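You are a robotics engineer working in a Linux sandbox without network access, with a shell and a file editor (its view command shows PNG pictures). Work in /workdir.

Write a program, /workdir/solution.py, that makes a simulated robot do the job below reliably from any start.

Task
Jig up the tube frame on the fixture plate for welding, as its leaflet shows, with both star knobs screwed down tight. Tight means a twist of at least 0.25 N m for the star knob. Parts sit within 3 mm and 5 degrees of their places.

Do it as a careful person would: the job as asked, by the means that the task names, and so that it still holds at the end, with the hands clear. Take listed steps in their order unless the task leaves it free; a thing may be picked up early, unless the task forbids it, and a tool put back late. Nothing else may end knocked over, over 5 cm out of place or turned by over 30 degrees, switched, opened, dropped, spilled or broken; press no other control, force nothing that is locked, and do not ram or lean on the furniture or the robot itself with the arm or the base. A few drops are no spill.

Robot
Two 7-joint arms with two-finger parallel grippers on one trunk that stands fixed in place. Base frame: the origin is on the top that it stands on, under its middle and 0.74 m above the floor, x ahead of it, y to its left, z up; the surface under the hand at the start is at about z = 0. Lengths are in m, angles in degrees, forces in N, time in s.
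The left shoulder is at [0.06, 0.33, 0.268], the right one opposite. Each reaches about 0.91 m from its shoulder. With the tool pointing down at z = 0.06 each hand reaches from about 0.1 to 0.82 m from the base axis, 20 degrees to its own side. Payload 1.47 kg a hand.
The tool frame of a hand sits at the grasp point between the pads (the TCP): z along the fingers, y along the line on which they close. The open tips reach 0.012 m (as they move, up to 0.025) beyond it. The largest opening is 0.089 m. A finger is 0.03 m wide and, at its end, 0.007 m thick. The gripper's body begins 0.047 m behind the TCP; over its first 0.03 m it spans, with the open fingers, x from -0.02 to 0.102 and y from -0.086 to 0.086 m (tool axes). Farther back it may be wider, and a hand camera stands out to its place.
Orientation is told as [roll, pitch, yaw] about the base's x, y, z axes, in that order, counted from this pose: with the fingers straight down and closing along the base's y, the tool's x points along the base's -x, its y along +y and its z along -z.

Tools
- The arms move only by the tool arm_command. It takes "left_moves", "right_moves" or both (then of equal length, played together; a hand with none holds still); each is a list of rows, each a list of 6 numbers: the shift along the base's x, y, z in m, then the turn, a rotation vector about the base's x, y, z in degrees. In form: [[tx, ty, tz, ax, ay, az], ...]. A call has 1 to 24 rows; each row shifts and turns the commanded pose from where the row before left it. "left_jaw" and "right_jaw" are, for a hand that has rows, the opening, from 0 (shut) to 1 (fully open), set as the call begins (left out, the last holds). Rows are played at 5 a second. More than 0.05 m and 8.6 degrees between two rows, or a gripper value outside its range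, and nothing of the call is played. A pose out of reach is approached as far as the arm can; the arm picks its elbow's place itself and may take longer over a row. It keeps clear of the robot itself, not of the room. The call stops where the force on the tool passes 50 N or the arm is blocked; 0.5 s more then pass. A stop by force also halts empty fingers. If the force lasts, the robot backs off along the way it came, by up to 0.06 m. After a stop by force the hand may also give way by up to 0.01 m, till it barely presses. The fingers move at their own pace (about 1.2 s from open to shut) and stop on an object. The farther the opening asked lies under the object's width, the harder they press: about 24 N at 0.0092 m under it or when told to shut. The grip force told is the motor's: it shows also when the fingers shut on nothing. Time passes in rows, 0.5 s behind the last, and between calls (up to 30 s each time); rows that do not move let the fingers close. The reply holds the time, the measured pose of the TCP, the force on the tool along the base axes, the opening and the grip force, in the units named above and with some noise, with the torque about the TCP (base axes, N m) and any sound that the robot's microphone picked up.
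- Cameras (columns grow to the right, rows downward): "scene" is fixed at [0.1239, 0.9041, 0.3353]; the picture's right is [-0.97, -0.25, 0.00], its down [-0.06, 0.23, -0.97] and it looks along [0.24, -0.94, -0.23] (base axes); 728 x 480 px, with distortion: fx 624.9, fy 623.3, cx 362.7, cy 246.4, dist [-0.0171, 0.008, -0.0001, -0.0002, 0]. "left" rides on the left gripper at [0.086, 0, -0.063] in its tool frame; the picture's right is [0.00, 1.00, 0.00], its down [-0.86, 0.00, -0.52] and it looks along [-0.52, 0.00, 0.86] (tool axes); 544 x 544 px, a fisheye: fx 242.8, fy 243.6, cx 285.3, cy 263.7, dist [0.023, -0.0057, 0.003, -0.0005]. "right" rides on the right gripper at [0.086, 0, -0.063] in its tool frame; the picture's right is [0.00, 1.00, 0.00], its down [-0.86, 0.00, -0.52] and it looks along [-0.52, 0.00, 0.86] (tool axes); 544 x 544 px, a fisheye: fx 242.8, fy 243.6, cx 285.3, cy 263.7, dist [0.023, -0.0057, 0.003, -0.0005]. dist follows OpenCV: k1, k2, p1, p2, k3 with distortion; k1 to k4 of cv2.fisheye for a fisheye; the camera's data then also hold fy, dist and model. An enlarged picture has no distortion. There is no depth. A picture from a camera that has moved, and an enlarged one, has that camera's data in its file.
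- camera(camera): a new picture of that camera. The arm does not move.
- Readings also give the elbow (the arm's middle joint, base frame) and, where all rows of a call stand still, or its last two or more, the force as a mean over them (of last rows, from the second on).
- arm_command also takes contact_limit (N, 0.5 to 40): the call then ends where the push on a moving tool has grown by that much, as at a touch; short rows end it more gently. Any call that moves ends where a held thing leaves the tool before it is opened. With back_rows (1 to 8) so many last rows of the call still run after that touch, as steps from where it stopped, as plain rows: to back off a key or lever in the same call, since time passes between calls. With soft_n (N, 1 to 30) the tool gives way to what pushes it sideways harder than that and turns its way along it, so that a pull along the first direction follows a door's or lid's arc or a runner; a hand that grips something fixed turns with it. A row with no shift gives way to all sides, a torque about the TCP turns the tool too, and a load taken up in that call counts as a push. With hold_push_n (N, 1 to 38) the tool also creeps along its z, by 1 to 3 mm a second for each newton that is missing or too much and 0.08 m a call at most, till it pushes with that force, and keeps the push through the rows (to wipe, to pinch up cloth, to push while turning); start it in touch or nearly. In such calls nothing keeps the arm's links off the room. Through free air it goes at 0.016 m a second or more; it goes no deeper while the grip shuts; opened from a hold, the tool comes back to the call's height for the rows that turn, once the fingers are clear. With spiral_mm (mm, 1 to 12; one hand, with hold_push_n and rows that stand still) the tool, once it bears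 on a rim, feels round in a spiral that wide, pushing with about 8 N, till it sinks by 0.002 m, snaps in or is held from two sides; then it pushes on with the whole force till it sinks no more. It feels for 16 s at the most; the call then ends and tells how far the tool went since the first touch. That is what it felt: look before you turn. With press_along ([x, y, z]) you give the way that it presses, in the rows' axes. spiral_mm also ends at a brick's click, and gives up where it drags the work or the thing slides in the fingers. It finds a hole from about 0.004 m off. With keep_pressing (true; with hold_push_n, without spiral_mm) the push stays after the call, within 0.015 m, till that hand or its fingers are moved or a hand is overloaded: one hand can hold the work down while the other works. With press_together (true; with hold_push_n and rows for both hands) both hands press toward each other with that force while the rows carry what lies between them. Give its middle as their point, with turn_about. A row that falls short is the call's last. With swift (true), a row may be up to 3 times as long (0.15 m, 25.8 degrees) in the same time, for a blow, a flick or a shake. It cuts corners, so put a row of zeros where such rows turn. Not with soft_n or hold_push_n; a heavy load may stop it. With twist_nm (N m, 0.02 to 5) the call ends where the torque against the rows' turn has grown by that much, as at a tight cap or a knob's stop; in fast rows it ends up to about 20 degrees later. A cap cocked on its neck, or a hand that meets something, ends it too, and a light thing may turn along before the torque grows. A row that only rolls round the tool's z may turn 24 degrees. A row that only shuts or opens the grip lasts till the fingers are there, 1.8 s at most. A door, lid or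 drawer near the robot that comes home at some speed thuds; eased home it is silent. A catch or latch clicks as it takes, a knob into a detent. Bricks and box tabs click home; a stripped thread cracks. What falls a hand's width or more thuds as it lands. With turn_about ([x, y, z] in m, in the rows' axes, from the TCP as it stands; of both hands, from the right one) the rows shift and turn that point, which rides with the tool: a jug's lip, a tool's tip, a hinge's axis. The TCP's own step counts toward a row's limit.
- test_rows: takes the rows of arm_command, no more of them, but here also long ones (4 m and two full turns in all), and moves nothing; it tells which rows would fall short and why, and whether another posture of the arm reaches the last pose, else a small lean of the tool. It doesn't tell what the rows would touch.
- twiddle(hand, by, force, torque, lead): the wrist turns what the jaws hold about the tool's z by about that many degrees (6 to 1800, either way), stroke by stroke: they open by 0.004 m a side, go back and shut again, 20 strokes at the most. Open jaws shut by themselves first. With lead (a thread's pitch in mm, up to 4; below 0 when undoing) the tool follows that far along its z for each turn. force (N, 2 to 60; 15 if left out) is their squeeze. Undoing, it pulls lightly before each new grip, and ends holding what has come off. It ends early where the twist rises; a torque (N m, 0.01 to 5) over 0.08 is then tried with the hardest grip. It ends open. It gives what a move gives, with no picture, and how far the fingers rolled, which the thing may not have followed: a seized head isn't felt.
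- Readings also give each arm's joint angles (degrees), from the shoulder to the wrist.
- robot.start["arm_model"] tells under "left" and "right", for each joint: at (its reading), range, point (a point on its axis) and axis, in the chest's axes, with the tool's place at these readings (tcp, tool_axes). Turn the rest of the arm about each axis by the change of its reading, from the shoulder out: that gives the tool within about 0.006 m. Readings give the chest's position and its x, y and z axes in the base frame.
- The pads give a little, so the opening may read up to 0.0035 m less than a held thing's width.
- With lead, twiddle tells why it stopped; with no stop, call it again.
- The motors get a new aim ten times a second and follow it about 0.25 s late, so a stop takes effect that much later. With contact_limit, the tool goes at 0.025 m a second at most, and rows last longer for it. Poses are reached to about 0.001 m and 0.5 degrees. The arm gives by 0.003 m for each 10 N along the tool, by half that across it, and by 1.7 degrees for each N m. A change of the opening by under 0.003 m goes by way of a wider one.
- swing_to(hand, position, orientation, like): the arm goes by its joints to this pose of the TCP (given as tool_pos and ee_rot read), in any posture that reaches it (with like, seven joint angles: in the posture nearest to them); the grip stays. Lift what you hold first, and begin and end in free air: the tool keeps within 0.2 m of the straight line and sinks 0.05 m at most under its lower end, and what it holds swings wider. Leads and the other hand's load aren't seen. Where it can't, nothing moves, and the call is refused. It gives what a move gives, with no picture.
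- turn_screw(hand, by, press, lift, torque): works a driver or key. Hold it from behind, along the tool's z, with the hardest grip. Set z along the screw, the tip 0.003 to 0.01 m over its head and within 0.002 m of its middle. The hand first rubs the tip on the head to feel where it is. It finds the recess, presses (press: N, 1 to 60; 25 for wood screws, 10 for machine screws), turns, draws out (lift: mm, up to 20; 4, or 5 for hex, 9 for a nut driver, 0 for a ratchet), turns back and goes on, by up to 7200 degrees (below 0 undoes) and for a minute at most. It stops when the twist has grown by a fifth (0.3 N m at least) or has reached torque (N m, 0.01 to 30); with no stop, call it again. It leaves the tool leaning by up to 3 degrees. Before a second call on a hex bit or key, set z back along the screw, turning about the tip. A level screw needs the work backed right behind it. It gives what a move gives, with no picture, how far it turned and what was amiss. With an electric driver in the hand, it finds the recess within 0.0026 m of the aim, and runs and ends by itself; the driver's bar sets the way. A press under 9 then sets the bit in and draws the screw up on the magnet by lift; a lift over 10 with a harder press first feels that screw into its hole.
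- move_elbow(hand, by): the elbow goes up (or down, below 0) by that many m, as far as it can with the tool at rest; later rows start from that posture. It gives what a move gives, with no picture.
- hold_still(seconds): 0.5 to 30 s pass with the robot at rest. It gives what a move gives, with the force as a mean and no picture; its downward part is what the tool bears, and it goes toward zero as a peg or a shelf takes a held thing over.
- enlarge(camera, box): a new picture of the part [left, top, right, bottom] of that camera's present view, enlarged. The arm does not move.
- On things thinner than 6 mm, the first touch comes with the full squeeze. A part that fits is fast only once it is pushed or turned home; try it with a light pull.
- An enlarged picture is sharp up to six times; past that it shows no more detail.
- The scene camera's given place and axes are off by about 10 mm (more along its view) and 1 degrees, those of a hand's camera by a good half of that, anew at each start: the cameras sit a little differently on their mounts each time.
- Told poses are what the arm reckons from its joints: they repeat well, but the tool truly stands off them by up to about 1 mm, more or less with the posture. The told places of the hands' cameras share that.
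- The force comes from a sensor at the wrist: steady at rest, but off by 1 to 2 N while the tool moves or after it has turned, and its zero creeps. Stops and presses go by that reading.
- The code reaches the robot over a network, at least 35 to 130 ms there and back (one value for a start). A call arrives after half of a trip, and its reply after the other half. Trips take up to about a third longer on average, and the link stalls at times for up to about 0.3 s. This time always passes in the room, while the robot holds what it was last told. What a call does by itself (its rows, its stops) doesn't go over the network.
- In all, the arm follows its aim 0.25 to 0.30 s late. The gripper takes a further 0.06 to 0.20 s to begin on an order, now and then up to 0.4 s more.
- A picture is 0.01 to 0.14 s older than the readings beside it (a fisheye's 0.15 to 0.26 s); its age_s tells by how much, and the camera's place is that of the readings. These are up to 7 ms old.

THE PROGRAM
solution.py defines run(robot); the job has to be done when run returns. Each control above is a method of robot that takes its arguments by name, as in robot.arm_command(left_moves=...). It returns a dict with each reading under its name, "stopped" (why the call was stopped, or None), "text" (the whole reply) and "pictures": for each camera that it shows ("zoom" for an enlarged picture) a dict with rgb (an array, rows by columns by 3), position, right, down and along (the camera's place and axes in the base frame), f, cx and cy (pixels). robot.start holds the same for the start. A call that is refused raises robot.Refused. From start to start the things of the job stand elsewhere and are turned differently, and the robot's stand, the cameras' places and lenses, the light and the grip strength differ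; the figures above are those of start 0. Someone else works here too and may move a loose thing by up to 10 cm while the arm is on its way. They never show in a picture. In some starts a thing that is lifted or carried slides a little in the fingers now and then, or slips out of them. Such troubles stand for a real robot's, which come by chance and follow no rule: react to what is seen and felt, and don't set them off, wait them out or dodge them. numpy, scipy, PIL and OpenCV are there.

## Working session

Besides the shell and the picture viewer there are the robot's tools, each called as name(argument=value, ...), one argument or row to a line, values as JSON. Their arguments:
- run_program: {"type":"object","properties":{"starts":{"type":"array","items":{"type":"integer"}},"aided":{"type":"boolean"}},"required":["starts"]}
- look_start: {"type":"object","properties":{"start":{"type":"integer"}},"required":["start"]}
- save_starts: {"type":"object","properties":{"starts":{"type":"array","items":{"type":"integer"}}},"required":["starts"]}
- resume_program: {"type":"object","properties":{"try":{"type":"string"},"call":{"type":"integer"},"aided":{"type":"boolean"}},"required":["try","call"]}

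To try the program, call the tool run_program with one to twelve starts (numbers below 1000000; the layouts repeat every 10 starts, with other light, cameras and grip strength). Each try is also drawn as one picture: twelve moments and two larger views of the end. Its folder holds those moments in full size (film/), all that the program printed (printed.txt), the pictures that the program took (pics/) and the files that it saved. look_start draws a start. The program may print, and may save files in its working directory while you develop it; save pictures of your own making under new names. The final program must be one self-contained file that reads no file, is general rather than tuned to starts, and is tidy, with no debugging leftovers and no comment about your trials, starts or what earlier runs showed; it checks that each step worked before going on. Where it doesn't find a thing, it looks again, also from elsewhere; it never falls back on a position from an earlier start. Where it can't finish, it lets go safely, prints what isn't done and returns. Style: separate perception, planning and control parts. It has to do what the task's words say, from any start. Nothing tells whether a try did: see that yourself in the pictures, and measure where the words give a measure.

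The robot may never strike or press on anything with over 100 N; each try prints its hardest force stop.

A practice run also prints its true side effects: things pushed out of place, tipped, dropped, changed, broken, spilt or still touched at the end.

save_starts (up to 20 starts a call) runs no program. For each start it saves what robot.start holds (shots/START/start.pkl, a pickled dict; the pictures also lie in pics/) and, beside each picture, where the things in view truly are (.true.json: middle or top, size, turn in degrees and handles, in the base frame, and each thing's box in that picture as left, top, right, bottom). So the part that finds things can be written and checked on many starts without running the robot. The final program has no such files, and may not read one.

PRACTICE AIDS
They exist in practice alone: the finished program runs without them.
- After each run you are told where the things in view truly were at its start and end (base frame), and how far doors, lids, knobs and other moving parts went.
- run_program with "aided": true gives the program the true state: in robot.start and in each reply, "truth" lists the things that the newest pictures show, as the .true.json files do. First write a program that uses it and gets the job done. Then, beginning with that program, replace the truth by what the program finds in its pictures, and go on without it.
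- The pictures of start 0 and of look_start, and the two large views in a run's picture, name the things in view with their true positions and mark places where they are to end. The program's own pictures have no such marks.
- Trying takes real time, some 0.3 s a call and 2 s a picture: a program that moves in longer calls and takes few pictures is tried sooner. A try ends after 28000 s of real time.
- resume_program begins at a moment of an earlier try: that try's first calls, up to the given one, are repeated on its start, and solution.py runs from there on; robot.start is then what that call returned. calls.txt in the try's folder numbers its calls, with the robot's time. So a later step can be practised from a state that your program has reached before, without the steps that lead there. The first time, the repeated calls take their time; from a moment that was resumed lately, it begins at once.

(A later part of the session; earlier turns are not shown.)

```bash
cd /workdir; cat src/e_job.py
```

```text
# ======================================================================================
# The job: looking
# ======================================================================================


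class Scout:
    """Moves the cameras about, and keeps the bench up to date."""

    def __init__(self, team):
        self.team, self.bench = team, None

    def arm(self, side):
        return self.team.use(side, self.bench.plate)

    def set_up(self):
        """Find the plate, calibrate both cameras on it, and find the parts and what is in the way."""
        self.bench = Bench(self.find_the_plate())
        views = self.calibrate("left") + self.survey("left") + self.calibrate("right") + self.survey("right")
        self.bench.map_fixed_things(find_leaflet_feet(views, self.bench.plate))
        self.bench.last_seen = {kind: self.bench.plate[:3, 3] for kind in KINDS if self.bench.lacks(kind)}
        log("set up", P(self.bench.plate), [kind.name for kind in self.bench.last_seen])

    def find_the_plate(self):
        def views():
            for arm in self.team.arms.values():
                yield arm.view(arm.lens)
            for x, y, arm in itertools.product((0.35, 0.45), (0.15, 0.3), self.team.arms.values()):
                arm.travel(np.array([x, OUTWARD[arm.side] * y, 0.3, 0, 0, 0]), rest=3)
                yield arm.look()

        for plate in map(find_plate, views()):
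            if plate is not None:
                return make_pose(*plate[:2, 3], PLATE_HEIGHT, yaw=yaw_of(plate))
        raise Mishap("the fixture plate was not found")

    def calibrate(self, side):
        """Measure how a camera sits on its hand; the left arm's reckoning of the plate leads."""
        arm, views, plates = self.arm(side), [], []
        stances = calibration_stances(self.bench.plate, side)
        for stance in stances + [raised(stance, 0.03) for stance in stances]:
            if len(views) < len(stances):
                arm.travel(stance, rest=3)
                view = arm.look()
                plate = find_plate(view)
                if plate is not None:
                    views.append(view)
                    plates.append(plate)
        if len(views) < 3:
            raise Mishap(f"the {side} camera does not make out the plate")
        arm.mount_error, plate = calibrate(views, plates)
        log("calibrated", side, P(arm.mount_error), P(plate), len(views))
        if side == "left":
            self.bench = Bench(make_pose(*plate[:2, 3], PLATE_HEIGHT, yaw=yaw_of(plate)))
        arm.frame = plate @ inverse(self.bench.plate)
        for view in views:
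            view.camera = inverse(arm.frame) @ view.camera @ arm.mount_error
        return views

    def survey(self, side):
        """Look over one side of the table and note the parts that stand there."""
        arm, views = self.arm(side), []
        stances = survey_stances(self.bench.plate, side)
        for stance in stances:
            arm.travel(stance, opening=FULL_OPENING, rest=3)
            views.append(arm.look())
        centre = np.mean(stances, axis=0)[:2] - [0.03, 0]
        found = [(Part(kind, fit.pose), fit) for kind in KINDS
                 for fit in find_parts(views, kind, centre, 0.3, RACK_FLOORS.get(kind, 0.0))]
        for part in distinct(found):
            if self.bench.side_of(part.middle) == side and self.bench.is_new(part):
                self.bench.note(part)
        log("survey", side, [(p.kind.name[-3:], *np.round(1e3 * p.pose[:3, 3]).astype(int).tolist()) for p in self.bench.loose])
        return views

    def look_from(self, arm, eyes, point=None, radius=None):
        """Pictures from the eyes that the arm can get to, enlarged if a point and a radius are given."""
        views, obstacles = [], self.bench.obstacles()
        for eye in eyes:
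            stances = viewing_stances(eye, obstacles, arm.side, arm.stance[5])
            stance = next((stance for stance in stances if arm.can_reach(*route(arm.stance, stance))), None)
            try:
                if stance is not None:
                    arm.travel(stance, opening=FULL_OPENING, rest=3)
                    views.append(arm.look() if point is None else arm.look_at(point, radius))
            except Stuck:
                arm.unwind()
        return views

    def measure(self, views, expected, freedom=AT_REST):
        """The fit of a part that should lie about as expected."""
        if not views:
            return Fit(expected.pose)
        screens = self.bench.screens(expected.cloud[:, 2].max() + 0.003)
        return refit([view.behind(screens) for view in views], expected.kind.edges_at(expected.pose), expected.pose, freedom, 6)

    def strays(self, views, kind, centre, reach, hints):
        fits = find_strays(views, kind, centre, reach, self.bench, hints) if len(views) > 1 else []
        log("  strays", kind.name, len(views), [M(kind, fit) for fit in fits[:3]])
        return fits

    def search(self, kind, last_seen):
        """Look for a lacking part, where it was last and then all over the table; returns whether one was made out."""
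        doubtful, places = [], self.bench.open_places(kind)
        for spot in search_spots(self.bench.plate, last_seen):
            arm = self.arm(self.bench.side_of(spot))
            views = self.look_from(arm, eyes_around(spot, 0.08, 0.24))
            log("SEARCH", kind.name, np.round(spot, 3), keep(self.bench, kind, spot, views, None))
            for rough in self.strays(views, kind, spot, 0.16, [place.pose for place in places])[:3]:
                middle = apply(rough.pose, kind.middle)
                if rough.merit + rough.relief < 0.95 or any(Part(kind, fit.pose).holds(middle) for fit in doubtful):
                    continue
                close = self.look_from(arm, close_eyes(middle), middle, kind.span + 0.025)
                log("  close", keep(self.bench, kind, middle, close, rough.pose))
                upright = [self.measure(close, place) for place in places if place.holds(middle, 0.008)]
                fits = [fit for fit in self.strays(close, kind, middle, 0.02, [rough.pose])[:1] if fit.relief > 0.18]
                for fit in [fit for fit in upright if fit.sound and fit.support > 0.9] + fits:
                    if fit.merit > 0.92:
                        self.bench.note(Part(kind, fit.pose))
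                        return True
                    doubtful.append(fit)
        likely = [fit for fit in doubtful if fit.merit > 0.8]
        if likely:
            self.bench.note(Part(kind, max(likely, key=lambda fit: fit.merit + fit.relief).pose))
        return bool(likely)

    def find_lacking(self):
        """Search for the parts that were lost sight of."""
        for kind, spot in self.bench.last_seen.items():
            while self.bench.lacks(kind) and self.search(kind, spot):
                pass
        self.bench.last_seen.clear()

    def inspect(self, arm, expected):
        """Note where a part is that should lie as expected, after looking from other sides too if in doubt."""
        kind, middle, found = expected.kind, expected.middle, []
        radius = kind.span + 0.012
        others = (self.look_from(arm, [eye], middle, radius) for eye in close_eyes(middle)[:3])
        for views in itertools.chain([[arm.look_at(middle, radius)]], others):
            fit = self.measure(views, expected)
            log("  inspect", P(inverse(expected.pose) @ fit.pose), F(fit)[3])
            found += [fit.pose] * bool(fit.sound)
            if len(found) > 1 or found and sits_at(expected, found[0], 0.0015):
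                break
        if found:
            self.bench.note(Part(kind, min(found, key=lambda pose: misplacement(expected, pose))))

    def has_left(self, views, part, spot):
        """Whether the views show that a part is no longer at a spot."""
        fit = self.measure(views, part, SEATED)
        log("  review", part.kind.name, P(inverse(spot.pose) @ fit.pose), F(fit)[3])
        return not sits_at(spot, fit.pose, 0.0025) if fit.sound else fit.sides > 0.7 and fit.support < 0.55

    def look_round(self, spot):
        """Check that the loose parts near a spot are still where they were."""
        views = self.look_from(self.arm(self.bench.side_of(spot)), eyes_around(spot, 0.08, 0.24))
        for part in self.bench.loose_near(spot[None], 0.1):
            if self.has_left(views, part, part):
                self.bench.lose(part)

    def review(self):
        """Check from all round that the seated parts are still in their places, and look closer at those in doubt."""
        bench, arm = self.bench, self.arm(self.team.busy.side)
        views = self.look_from(arm, eyes_around(bench.plate[:3, 3], 0.11, 0.24))
        for place, part in list(bench.seated.items()):
            if part.kind is not KNOB and self.has_left(views, part, place):
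                bench.lose(part)
                self.inspect(arm, place)


# ======================================================================================
# The job: handling
# ======================================================================================

TIGHTENING_TWIST = 0.4
PROOF_TWIST = 0.3
MOST_TRIES = 16  # for one place
MOST_SWEEPS = 3
MOST_SECONDS = 7200


class Job:
    def __init__(self, robot):
        self.robot = robot
        self.team = Team(robot)
        self.scout = Scout(self.team)
        self.shunned = []       # poses of the tool in which a grasp failed
        self.drags = []
        self.sweeps = 0         # of the whole table, for parts that were not found where they were last
        self.disturbed = False  # whether seated parts may have been shifted since the last review

    @property
    def bench(self):
        return self.scout.bench

    def work(self):
        """Fill the places in the leaflet's order, whatever has become of the parts meanwhile."""
        self.scout.set_up()
        self.fill_all()

    def fill_all(self):
        tries = dict.fromkeys(self.bench.places, 0)
        while place := self.bench.next_place():
            tries[place] += 1
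            if tries[place] > MOST_TRIES or self.sweeps > MOST_SWEEPS or self.team.busy.reply["t"] > MOST_SECONDS:
                raise Mishap(f"no way was found to fit a {place.kind.name}")
            self.bench.tolerance = tolerance_for(place.kind, tries[place])
            log("STEP", self.bench.places.index(place), place.kind.name, tries[place], dump(self))
            try:
                self.advance(place)
            except (Mishap, self.robot.Refused) as mishap:
                print(f"Trying again: {mishap}.")
                log("MISHAP", mishap)
                self.recover(mishap)

    def advance(self, place):
        """Take the next step toward filling a place."""
        bench = self.bench
        for spot in [spot for kind, spot in bench.last_seen.items() if self.disturbed and bench.lacks(kind)]:
            self.scout.look_round(spot)
        self.scout.find_lacking()
        begun = {part.kind for part in bench.seated.values()}
        if (self.disturbed or place.kind is BAR and BAR not in begun) and LONG_TUBE in begun and KNOB not in begun:
            self.scout.review()
            self.scout.find_lacking()
        self.disturbed = False
        if place is not bench.next_place():
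            return
        part = bench.part_for(place)
        if part is None:
            self.sweeps += 1
            self.scout.search(place.kind, bench.plate[:3, 3])
        elif not (self.push_home(part, place) or self.bring(part, place) or self.make_room(bench.uppermost(part))):
            bench.lose(part)
            self.shunned.clear()
            raise Stuck(f"the hands cannot get at the {part.kind.name}")

    def choose(self, part, plan, way):
        """The first of the planned options whose way an arm can go, the nearer arm first: (arm, option)."""
        for side in self.bench.sides_for(part.middle):
            refused = set()
            for option in itertools.islice(plan(side, self.team.arms[side].stance[5]), 80):
                arm, (first, *others) = self.scout.arm(side), way(option)
                if first.tobytes() not in refused:
                    if arm.can_reach(*route(arm.stance, first), *others):
                        log("  chose", side, S(first), S(others[-1]), len(refused))
                        return arm, option
                    if not arm.can_reach(*route(arm.stance, first)):
                        refused.add(first.tobytes())
            log("  no option", side, len(refused))
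        return None, None

    def way_of(self, transfer):
        return [transfer.take, *carrying_route(transfer.grasp, transfer.take, transfer.put, self.bench)]

    # ---- to the place

    def bring(self, part, place):
        """Move a part straight to its place, or a gusset to just short of it; returns whether there was a way."""
        kind, bench = part.kind, self.bench
        if bench.uppermost(part) is not part:
            return False
        target, obstacles = bench.target_for(place), bench.obstacles(part)
        arm, transfer = self.choose(
            part, lambda side, yaw: plan_transfers(part, target, obstacles, side, yaw, self.shunned), self.way_of)
        if arm is None:
            return False
        self.grip(arm, part, transfer)
        if kind is KNOB and on_stud(part, place):
            arm.load = None
            self.screw_down(arm, place, part.pose[2, 3] - place.pose[2, 3])
            return True
        self.lift(arm)
        above = raised(transfer.put, kind.entry + 0.013)
        arm.move(*carrying_route(transfer.grasp, arm.stance, above, bench), step=0.03, rest=3)
        for nudge in (0, 0.001, -0.001):
            goal = self.aim(arm, transfer) + np.r_[nudge * place.pose[:3, 0], 0, 0, 0] * (kind in TUBES)
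            if self.lower(arm, target, goal):
                break
            self.disturbed = True
            arm.move(raised(arm.stance, goal[2] + kind.entry + 0.013 - arm.stance[2]), step=0.01, rest=3)
        else:
            raise Mishap(f"the {kind.name} did not go into its place")
        bench.last_seen[kind] = target.middle
        if kind is KNOB:
            arm.load = None
            self.screw_down(arm, place, THREAD_LEFT)
        else:
            arm.let_go(kind.width)
            self.scout.inspect(arm, target)
        return True

    def grip(self, arm, part, transfer):
        """Come over a part, see that it is still there, and close the fingers on it."""
        kind, grasp, take = part.kind, transfer.grasp, transfer.take
        depth, level = grasp.depth(take), tilt_of(part.pose) < 3
        opening = opening_for(grasp.width, tool_pose(take), self.bench.obstacles(part))
        arm.travel(backed(take, depth + 0.035), opening=opening, rest=3)
        self.bench.lose(part)
        expected = tool_pose(take) @ inverse(grasp.tool)
        view = arm.look_at(part.middle, kind.span + 0.012)
        fit = self.scout.measure([view], Part(kind, expected), AT_REST if level else NEARLY_KNOWN)
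        log("  before grasp", P(inverse(expected) @ fit.pose), F(fit)[3], round(opening, 4), round(depth, 4))
        self.shunned.append(tool_pose(take))
        if fit.sound or fit.support > 0.7 and not level:
            take = stance_of(fit.pose @ grasp.tool, take[5])
        elif level and sum(np.linalg.norm(tool[:2, 3] - part.middle[:2]) < kind.span + 0.01 for tool in self.shunned) == 1:
            raise Mishap(f"the {kind.name} is not where it was")
        arm.feel(*(backed(take, depth + height) for height in (0.01, 0.006, 0.002)), take)
        log("  down", S(arm.stance - take), bool(arm.reply["stopped"]), arm.reading("contact_force"), "j4", arm.reading("joint angles")[3])
        if arm.stance[2] - take[2] > 0.002:
            raise Mishap(f"the fingers met something on their way to the {kind.name}")
        arm.grip(0)
        log("  shut", arm.opening, grasp.width)
        if abs(arm.opening - grasp.width) > 0.0025:
            arm.grip(opening)
            raise Mishap(f"the fingers missed the {kind.name}")
        arm.load = grasp

    def lift(self, arm):
        grasp = arm.load
        if arm.feel(raised(arm.stance, grasp.kind.shank + 0.005), force=20):
            arm.let_go(grasp.width)
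            raise Mishap(f"the {grasp.kind.name} is caught")
        self.shunned.clear()

    def aim(self, arm, transfer):
        """See the held part and the plate together; returns the stance that brings one to its place on the other."""
        kind, bench = arm.load.kind, self.bench
        expected = arm.tool @ inverse(transfer.grasp.tool)
        ends = (-1, 1) if kind in TUBES else (0,)
        spots = apply(expected, [kind.middle + [end * (kind.radius - 0.015), 0, 0] for end in ends])
        wide = arm.look()
        close = [arm.look_at(spot, min(kind.radius, 0.02) + 0.018) for spot in spots if kind not in TUBES or wide.shows(spot[None])]
        held = fit_in_hand([wide] * kind.is_long + close, kind, expected, arm.tool)
        log("  in hand", P(inverse(expected) @ held.pose), F(held)[3], len(close))
        if held.support < 0.65:
            raise Mishap(f"the {kind.name} cannot be made out in the fingers")
        arm.load = Grasp(kind, inverse(held.pose) @ arm.tool, kind.width)
        screens = bench.screens() + [Part(kind, held.pose).screen]
        plate = fit_edges([view.behind(screens) for view in [wide, *close]], PLATE_EDGES, bench.plate, RECKONING, 0.0015)
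        target = plate.pose @ inverse(bench.plate) @ tool_pose(transfer.put) @ inverse(transfer.grasp.tool)
        log("  local plate", np.round(1e3 * (target - tool_pose(transfer.put) @ inverse(transfer.grasp.tool))[:3, 3], 2), F(plate)[3])
        return stance_of(target @ arm.load.tool, transfer.put[5])

    def lower(self, arm, place, goal):
        """Bring the held part down; returns whether it went into its place, or a knob onto its thread."""
        arm.feel(*descent(goal, place))
        log("  lowered", S(arm.stance - goal), bool(arm.reply["stopped"]), arm.reading("contact_force"))
        if place.kind is KNOB:
            return self.start_thread(arm, place)
        if arm.stance[2] - goal[2] > 0.0015 and place.kind in (PIN, BAR, WASHER):
            arm.command([STILL] * 6, hold_push_n=10, spiral_mm=2)
            log("  pushed home", S(arm.stance - goal), arm.reading("contact_force"), arm.reply["stopped"])
        return arm.stance[2] - goal[2] < 0.002

    def push_home(self, gusset, place):
        """Push a gusset that lies before its corner into it; returns whether there was a way."""
        if gusset.kind is not GUSSET or not before_corner(gusset, place):
            return False
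        obstacles = self.bench.obstacles(gusset)
        arm, push = self.choose(gusset, lambda side, yaw: plan_gusset_push(gusset, place, obstacles, side, yaw), list)
        if arm is None:
            return False
        first, last = push
        arm.travel(raised(first, 0.055), opening=0)
        arm.grip(0)
        self.bench.lose(gusset)
        arm.move(raised(first, 0.018))
        arm.feel(raised(first, 0.014), raised(first, 0.01), first)
        if arm.stance[2] - first[2] > 0.004:
            raise Mishap("the fingers met something behind the gusset")
        if arm.feel(last, force=4) and np.linalg.norm((arm.stance - last)[:2]) > 0.004:
            arm.feel(last, force=6)
        log("  pushed", S(arm.stance - last), bool(arm.reply["stopped"]), arm.reading("contact_force"))
        back = arm.stance + 0.004 * (first - last) / np.linalg.norm((first - last)[:3])
        arm.move(back, raised(back, 0.06), step=0.015, rest=3)
        self.scout.inspect(arm, place)
        return True

    # ---- the knobs

    def start_thread(self, arm, place):
        """Press the knob on the stud and turn it as far as the wrist goes; a light pull tells whether it has taken."""
        first, axis = arm.stance, make_pose(*place.pose[:3, 3])
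        turns = np.arange(0, YAW_RANGE[arm.side][0] + 20 - first[5], -15)
        way = [stance_of(axis @ make_pose(yaw=turn) @ inverse(axis) @ arm.tool, first[5] + turn) for turn in turns]
        arm.follow(way, 0.01, hold_push_n=5, twist_nm=PROOF_TWIST)
        log("  started", S(arm.stance - first), arm.reply["stopped"], arm.reading("contact_force"), arm.reading("moment"))
        here = arm.stance
        taken = arm.follow([raised(here, 0.007)], 0.005, contact_limit=12) or arm.stance[2] - here[2] < 0.0018
        log("  pull", S(arm.stance - first), taken, arm.reading("contact_force"))
        if taken:
            arm.move(np.r_[axis[:2, 3], here[2] + 0.001, 0, 0, here[5]])
        else:
            arm.move(raised(here, 0.012), raised(first, 0.012))
        return taken

    def screw_down(self, arm, place, height):
        """Screw the knob down from a height over its seat and prove it tight; one that is tight too soon is undone again."""
        for _ in range(5):
            travel, stopped = arm.twiddle(1800, TIGHTENING_TWIST)
            height -= travel
            if stopped:
                break
        log("  twiddled", round(height, 4), arm.reply["stopped"], arm.reading("moment"))
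        arm.grip(0)
        here = arm.stance
        tight = arm.follow([here - [0, 0, 0, 0, 0, turn] for turn in range(1, 16)], 0.01, twist_nm=PROOF_TWIST)
        log("  twist", arm.opening, S(arm.stance - here), tight, arm.reading("moment"))
        down = height < 0.0025
        if tight and not down:
            arm.twiddle(-1800, 2 * TIGHTENING_TWIST)
        arm.let_go(KNOB.width)
        if not (tight and down):
            raise Mishap("the star knob did not come tight on its seat")
        self.bench.seated[place] = Part(KNOB, place.pose)

    # ---- out of trouble

    def make_room(self, part):
        """Set aside a part or what hems it in, or else drag it clear; returns whether there was a way."""
        bench, self.disturbed = self.bench, True

        def is_in_the_way(other):
            obstacles = bench.obstacles(part, other)
            return other is not part and any(next(plan_set_asides(part, bench.plate, obstacles, side, 0, self.shunned), None)
                                             for side in bench.sides_for(part.middle))

        return (self.set_aside(part) or any(map(self.set_aside, filter(is_in_the_way, bench.loose_near(part.cloud, 0.02))))
                or self.drag(part))

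    def set_aside(self, part):
        """Set a part on a free spot, more nearly upright; returns whether there was a way."""
        plate, obstacles = self.bench.plate, self.bench.obstacles(part)
        arm, transfer = self.choose(
            part, lambda side, yaw: plan_set_asides(part, plate, obstacles, side, yaw, self.shunned), self.way_of)
        if arm is not None:
            self.grip(arm, part, transfer)
            self.lift(arm)
            self.set_down(arm, transfer.put)
        return arm is not None

    def set_down(self, arm, put):
        grasp = arm.load
        arm.move(*carrying_route(grasp, arm.stance, raised(put, 0.014), self.bench), step=0.03)
        self.bench.last_seen[grasp.kind] = apply(tool_pose(put), grasp.load.mean(0))
        arm.feel(raised(put, 0.004), raised(put, -0.006), force=3)
        log("  set down", S(arm.stance - put), bool(arm.reply["stopped"]), arm.reading("contact_force"))
        arm.let_go(grasp.width)

    def drag(self, part):
        """Draw a part along under shut fingers; returns whether there was a way."""
        plate, obstacles = self.bench.plate, self.bench.obstacles(part)
        arm, drag = self.choose(part, lambda side, yaw: plan_drags(part, plate, obstacles, side, yaw, self.drags), list)
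        if arm is None:
            return False
        first, last = drag
        self.drags.append(drag)
        arm.travel(raised(first, 0.03), opening=0)
        arm.grip(0)
        self.bench.lose(part)
        if arm.feel(raised(first, 0.012), raised(first, -0.004), force=3) and arm.stance[2] - first[2] < 0.008:
            log("  drag from", S(arm.stance - first))
            pressing = raised(arm.stance, -0.003)
            arm.follow([pressing, pressing + last - first], 0.005, contact_limit=16)
        log("  dragged", S(arm.stance - first), S(last - first), arm.reply["stopped"], arm.reading("contact_force"))
        self.bench.last_seen[part.kind] = arm.stance[:3]
        arm.move(raised(arm.stance, 0.03), step=0.015)
        return True

    def recover(self, mishap):
        """Put down what the hand still holds, and get the hand clear."""
        arm, self.disturbed = self.team.busy, True
        with contextlib.suppress(Mishap, self.robot.Refused):
            if arm.holding:
                self.put_away(arm)
        if arm.load:
            self.bench.last_seen[arm.load.kind] = arm.stance[:3]
            held, width, arm.load = arm.holding, arm.load.width, None
            if held:
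                arm.follow([raised(arm.stance, -arm.stance[2])], 0.005, contact_limit=5)
                arm.grip(width + 2 * RELEASE_GAP)
        arm.follow([backed(arm.stance, 0.04)], 0.015)
        if isinstance(mishap, Stuck):
            arm.unwind()

    def put_away(self, arm):
        """Set the held part on a free spot, as it now hangs in the fingers."""
        grasp, here = arm.load, arm.stance
        lie = arm.tool @ inverse(grasp.tool)
        lie = np.eye(4) if tilt_of(lie) < 20 else lie
        for put in free_puts(grasp, lie, here, self.bench.plate, self.bench.obstacles(), arm.side):
            if arm.can_reach(*carrying_route(grasp, here, put, self.bench)):
                return self.set_down(arm, put)

    def finish(self):
        """Take a last look, draw both hands clear, and tell what is not done."""
        bench = self.bench
        if bench is None:
            return
        try:
            self.scout.review()
            self.team.busy.travel(rest_stance(bench.plate, self.team.busy.side))
        except (Mishap, self.robot.Refused) as mishap:
            self.recover(mishap)
        undone = [place.kind.name for place in bench.places if place not in bench.seated]
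        print("Not in place: " + ", ".join(undone) if undone else "The frame is jigged up.")


def run(robot):
    job = Job(robot)
    try:
        job.work()
    except (Mishap, robot.Refused) as mishap:
        print(f"Giving up: {mishap}.")
    job.finish()
```

```bash
cd /workdir; cat src/d_control.py; cat dev/inject.py; cat src/z_dev.py
```

```text
# ======================================================================================
# Control
# ======================================================================================

STILL = [0.0] * 6
MOST_ROWS = 24
GRAIN = np.array([0.0008, 0.0008, 0.0008, 0.3, 0.3, 0.3])  # of the motors' aim; misses under it are hardly chased
UNCHASED = np.array([0.65, 0.65, 0.65, 1, 1, 1])


class Mishap(Exception):
    """A step did not go as planned."""


class Stuck(Mishap):
    """An arm did not get where it was sent."""


class Arm:
    """One arm with its hand and camera. Its stances are told in the frame that both arms share."""

    def __init__(self, robot, side):
        self.robot, self.side = robot, side
        self.reply = robot.start
        self.frame = np.eye(4)      # the shared frame, as this arm reckons it
        self.yaw = self.reading("ee_rot")[2]
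        self.mount = inverse(self.tool) @ camera_pose(robot.start["pictures"][side])
        self.mount_error = np.eye(4)
        self.lens = robot.start["pictures"][side]
        self.load = None            # the grasp on the part that it carries
        self.slack = np.zeros(6)    # how far it stands off the stance that it is reckoned to be aimed at
        self.home = {"position": self.reading("tool_pos").tolist(), "orientation": self.reading("ee_rot").tolist(),
                     "like": self.reading("joint angles").tolist()}

    def reading(self, name):
        return np.asarray(self.reply[f"{self.side}_{name}"], float)

    @property
    def tool(self):
        return inverse(self.frame) @ tool_pose(np.r_[self.reading("tool_pos"), self.reading("ee_rot")])

    @property
    def stance(self):
        return stance_of(self.tool, self.yaw)

    @property
    def opening(self):
        return float(self.reading("opening"))

    @property
    def holding(self):
        return self.load is not None and self.opening > self.load.width - 0.0028

    def waypoints(self, stances, step, turn):
        """The way from the present stance through the given ones, cut into short steps."""
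        way = [self.stance - self.slack]
        for stance in stances:
            change = stance - way[-1]
            count = int(max(np.linalg.norm(change[:3]) / step, np.linalg.norm(change[3:]) / turn)) + 1
            way += list(np.linspace(way[-1], stance, count + 1)[1:])
        return way

    def rows(self, way):
        poses = [self.frame @ tool_pose(stance) for stance in way]
        return [np.r_[b[:3, 3] - a[:3, 3], Rotation.from_matrix(b[:3, :3] @ a[:3, :3].T).as_rotvec(degrees=True)].tolist()
                for a, b in zip(poses, poses[1:])]

    def command(self, rows, opening=None, **options):
        """Play rows; returns why they were stopped, if they were."""
        if opening is not None:
            options[f"{self.side}_jaw"] = float(np.clip(opening / FULL_OPENING, 0, 1))
        self.reply = self.robot.arm_command(**{f"{self.side}_moves": rows}, **options)
        stopped = self.reply["stopped"]
        if self.load and (not self.holding or "left the tool" in (stopped or "")):
            raise Mishap(f"the {self.load.kind.name} slipped out of the fingers")
        return stopped

    def can_reach(self, *stances):
        rows = self.rows(self.waypoints(stances, 1.0, 90))
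        try:
            return "would fall short" not in self.robot.test_rows(**{f"{self.side}_moves": rows})["text"]
        except self.robot.Refused:
            return False

    def follow(self, stances, step, rest=0, opening=None, **options):
        """Go through the stances and stand for `rest` rows; returns why that was stopped, if it was."""
        way = self.waypoints(stances, step, 8.0)
        way += [way[-1]] * rest
        self.slack = np.zeros(6)
        for first in range(0, len(way) - 1, MOST_ROWS):
            leg = way[first:first + MOST_ROWS + 1]
            self.yaw = (min(stance[5] for stance in leg) + max(stance[5] for stance in leg)) / 2
            stopped = self.command(self.rows(leg), None if first else opening, **options)
            self.yaw = self.stance[5]
            if stopped:
                return stopped
        miss = self.stance - way[-1]
        self.slack = UNCHASED * miss * (np.abs(miss) < GRAIN)
        return None

    def check_arrival(self, stance):
        miss = np.abs(self.stance - stance) / GRAIN
        if miss.max() > (4 if "out of reach" in self.reply["text"] else 16):
            log("SHORT", S(self.stance), S(stance), self.reading("contact_force"), self.reading("joint angles"))
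            raise Stuck(f"the {self.side} arm fell short")

    def move(self, *stances, step=0.04, rest=0, opening=None):
        """Go through free air."""
        if self.follow(stances, step, rest, opening):
            log("BLOCKED", S(self.stance), S(stances[-1]), self.reading("contact_force"), self.reading("joint angles"))
            raise Stuck(f"the {self.side} arm was blocked")
        self.check_arrival(stances[-1])

    def feel(self, *stances, force=5.0):
        """Go slowly, making up at each stance for the arm's sag; returns whether a touch ended it."""
        for stance in stances:
            if self.follow([stance], 0.005, contact_limit=force):
                return True
            self.check_arrival(stance)
        return False

    def travel(self, stance, opening=None, rest=0):
        """Take the empty hand up to travelling height, across, and to the stance."""
        self.move(*route(self.stance, stance), opening=opening, rest=rest)

    @property
    def wound_up(self):
        """Whether the shoulder's joints have wandered toward their ends."""
        return np.abs(self.reading("joint angles")[[0, 2]]).max() > 135

    def unwind(self):
        """Go up, and swing back into the posture that the arm began in."""
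        self.follow([raised(self.stance, 0.28 - self.stance[2])], 0.04)
        with contextlib.suppress(self.robot.Refused):
            self.reply = self.robot.swing_to(hand=self.side, **self.home)
            self.yaw = self.home["orientation"][2]

    def grip(self, opening):
        self.command([STILL], opening)

    def let_go(self, width):
        """Open just enough, and draw the fingers off the part."""
        self.load = None
        self.grip(width + 2 * RELEASE_GAP)
        self.move(backed(self.stance, 0.055), step=0.015, rest=3)

    def twiddle(self, by, twist):
        """Turn what the jaws hold along its thread; returns how far that may have taken it, and whether it came tight."""
        roll = self.reading("joint angles")[6]
        self.reply = self.robot.twiddle(hand=self.side, by=by, lead=1000 * THREAD_PITCH * np.sign(by), torque=twist)
        self.yaw += OUTWARD[self.side] * (self.reading("joint angles")[6] - roll)
        return THREAD_PITCH * abs(self.reply["fingers rolled"]) / 360, "torque asked" in (self.reply["stopped"] or "")

    def view(self, picture):
        return View(picture, inverse(self.frame) @ camera_pose(picture) @ self.mount_error, self.tool, self.opening)

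    def look(self):
        return self.view(self.robot.camera(camera=self.side)["pictures"][self.side])

    def look_at(self, point, radius):
        """A picture of what lies within the radius of a point, enlarged where that is small."""
        local = apply(inverse(self.tool @ self.mount @ self.mount_error), point)
        half = max(45.0, self.lens["f"] * radius / np.linalg.norm(local))
        if half > 130:
            return self.look()
        column, row = np.clip(to_pixels(self.lens, local), half, len(self.lens["rgb"]) - half)
        box = [round(float(edge)) for edge in (column - half, row - half, column + half, row + half)]
        return self.view(self.robot.enlarge(camera=self.side, box=box)["pictures"]["zoom"])


class Team:
    """Both arms: one works while the other keeps out of its way."""

    def __init__(self, robot):
        self.arms = {side: Arm(robot, side) for side in OUTWARD}
        self.busy = self.arms["left"]
        self.parked = None

    def use(self, side, plate):
        arm, other = self.arms[side], self.arms["left" if side == "right" else "right"]
        if self.busy.wound_up:
            log("UNWIND", self.busy.reading("joint angles"))
            self.busy.unwind()
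        if other is not self.parked:
            self.busy = other
            other.travel(rest_stance(plate, other.side))
            self.parked = other
        self.busy = arm
        return arm
def INJECT(robot):
    rng = np.random.default_rng(int(abs(float(np.sum(robot.start["pictures"]["left"]["rgb"][::7, ::7])))) % 100003)
    chosen, count, plain = set(rng.choice(PICK, NDROPS, replace=False).tolist()), [-1], Arm.move
    plain_advance, now = Job.advance, [None]
    def advance(self, place):
        now[0] = self.bench.places.index(place); return plain_advance(self, place)
    Job.advance = advance
    log("INJECT", sorted(chosen))
    def move(self, *stances, step=0.04, rest=0, opening=None):
        if self.load and step == 0.03 and rest == 3 and now[0] in chosen:
            chosen.discard(now[0])
            way = self.waypoints(stances, 0.03, 8.0)
            cost = np.r_[0, np.cumsum([np.linalg.norm((b - a)[:3]) + 0.004 for a, b in zip(way, way[1:])])]
            k = int(np.clip(np.searchsorted(cost, rng.uniform(0.1, 0.9) * cost[-1]), 1, len(way) - 2))
            self.follow(way[1:k + 1], 0.031)
            log("DROP", self.load.kind.name, S(self.stance))
            load, self.load = self.load, None
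            self.follow(way[k + 1:k + 3], 0.031, opening=load.width + 0.008)
            self.load = load; self.grip(0)
        return plain(self, *stances, step=step, rest=rest, opening=opening)
    Arm.move = move
PICK, NDROPS = list(range(18)), 3
CAP, MINUTES = 1900, 70


import base64, pickle, time, traceback
STATE = None
INJECT = None
CAP, MINUTES = 1500, 55
LOG = open("log.txt", "a")
def log(*a):
    print(ROBOT.n, round(ROBOT.t), *[x for x in a if x is not None], file=LOG, flush=True)
def P(pose):
    return np.round(pose[:3,3]*1e3,2).tolist(), round(float(yaw_of(pose)),2), round(float(tilt_of(pose)),2)
def F(ft): return (*P(ft.pose),'sup %.2f weak %.2f sides %.2f views %d'%(ft.support,ft.weakest,ft.sides,ft.views))
def M(kind, ft): return np.round(1e3*apply(ft.pose,kind.middle)).astype(int).tolist(), round(tilt_of(ft.pose)), 'm%.2f r%.2f'%(ft.merit,ft.relief)
def S(s): return np.round(np.r_[s[:3]*1e3,s[3:]],1).tolist()
class Counting:
    def __init__(s, robot):
        s.robot, s.start, s.Refused, s.n, s.t, s.truth = robot, robot.start, robot.Refused, 0, 0, []
        s.cap, s.end = CAP, time.time() + MINUTES * 60
    def __getattr__(s, name):
        def call(**k):
            s.n += 1
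            if s.n > s.cap or time.time() > s.end: raise SystemExit("CAP")
            r = getattr(s.robot, name)(**k)
            s.t = r.get("t", s.t); s.truth = r.get("truth", s.truth)
            extra = [l for l in r["text"].split("\n") if not l.startswith(("left_", "right_", "chest", "t:", "truth", "left joints", "right joints", "stopped in", "stops so far")) and l]
            if extra and name in ("arm_command", "twiddle"): log("TEXT", name, extra)
            return r
        return call
def bench_state(b):
    return dict(feet=b.leaflet_feet, plate=b.plate, fixed=np.float32(b.fixed), loose=[(p.kind.name, p.pose) for p in b.loose],
                seated=[(b.places.index(pl), p.pose) for pl, p in b.seated.items()], last_seen={k.name: v for k, v in b.last_seen.items()})
def bench_from(st):
    by = {k.name: k for k in KINDS}; b = Bench(st["plate"]); b.fixed = np.float64(st["fixed"]); b.leaflet_feet = st.get("feet", b.leaflet_feet)
    b.loose = [Part(by[n], p) for n, p in st["loose"]]; b.seated = {b.places[i]: Part(b.places[i].kind, p) for i, p in st["seated"]}
    b.last_seen = {by[k]: v for k, v in st["last_seen"].items()}
    return b
def keep(bench, kind, spot, views, hint):
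    pickle.dump(dict(bench=bench_state(bench), kind=kind.name, spot=spot, hint=hint, truth=ROBOT.truth,
        views=[(v.lens, cv2.imencode(".png", v.image.astype(np.uint8))[1], v.camera, v.screens[0][0]) for v in views]), open(f"seek_{ROBOT.n:04d}.pkl", "wb"))
    mine = sorted((t for t in ROBOT.truth if t["name"] == kind.name and not any(p.kind is kind and p.holds(np.array(t["centre"]), 0.006) for p in bench.parts())),
                  key=lambda t: np.linalg.norm(np.array(t["centre"][:2]) - spot[:2]))
    return "TRUE " + str([(np.round(1e3*np.array(t["centre"])).astype(int).tolist(), t["tilt"]) for t in mine[:2]])
def dump(job):
    t = job.team
    st = dict(n=ROBOT.n, bench=bench_state(job.bench), busy=t.busy.side, parked=t.parked.side, disturbed=job.disturbed, shunned=job.shunned, drags=job.drags,
              arms={s: (a.frame, a.yaw, a.mount, a.mount_error, {x: y for x, y in a.lens.items() if x != "rgb"}, a.home) for s, a in t.arms.items()})
    pickle.dump(st, open(f"state_{ROBOT.n:04d}.pkl", "wb"))
def restore(robot):
    st = pickle.loads(base64.b64decode(STATE))
    job = Job.__new__(Job); t = job.team = Team.__new__(Team); t.arms = {}; robot.n = st["n"]
    for s, v in st["arms"].items():
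        a = t.arms[s] = Arm.__new__(Arm)
        a.robot, a.side, a.reply, a.load, a.slack = robot, s, robot.start, None, np.zeros(6)
        a.frame, a.yaw, a.mount, a.mount_error, a.lens, a.home = v; a.lens["rgb"] = np.zeros((544, 544, 3))
    t.busy, t.parked = t.arms[st["busy"]], t.arms[st["parked"]]
    job.robot, job.scout, job.shunned, job.drags, job.disturbed = robot, Scout(t), st["shunned"], st["drags"], st["disturbed"]
    job.sweeps = 0; job.scout.bench = bench_from(st["bench"])
    return job
plain_run = run
def run(robot):
    global ROBOT
    ROBOT = robot = Counting(robot)
    try:
        if INJECT: INJECT(robot)
        if not STATE: return plain_run(robot)
        job = restore(robot)
        try: job.fill_all()
        except Mishap as e: log("GAVE UP", e)
        job.finish()
    except (Exception, SystemExit):
        log(traceback.format_exc()); print(traceback.format_exc())
```

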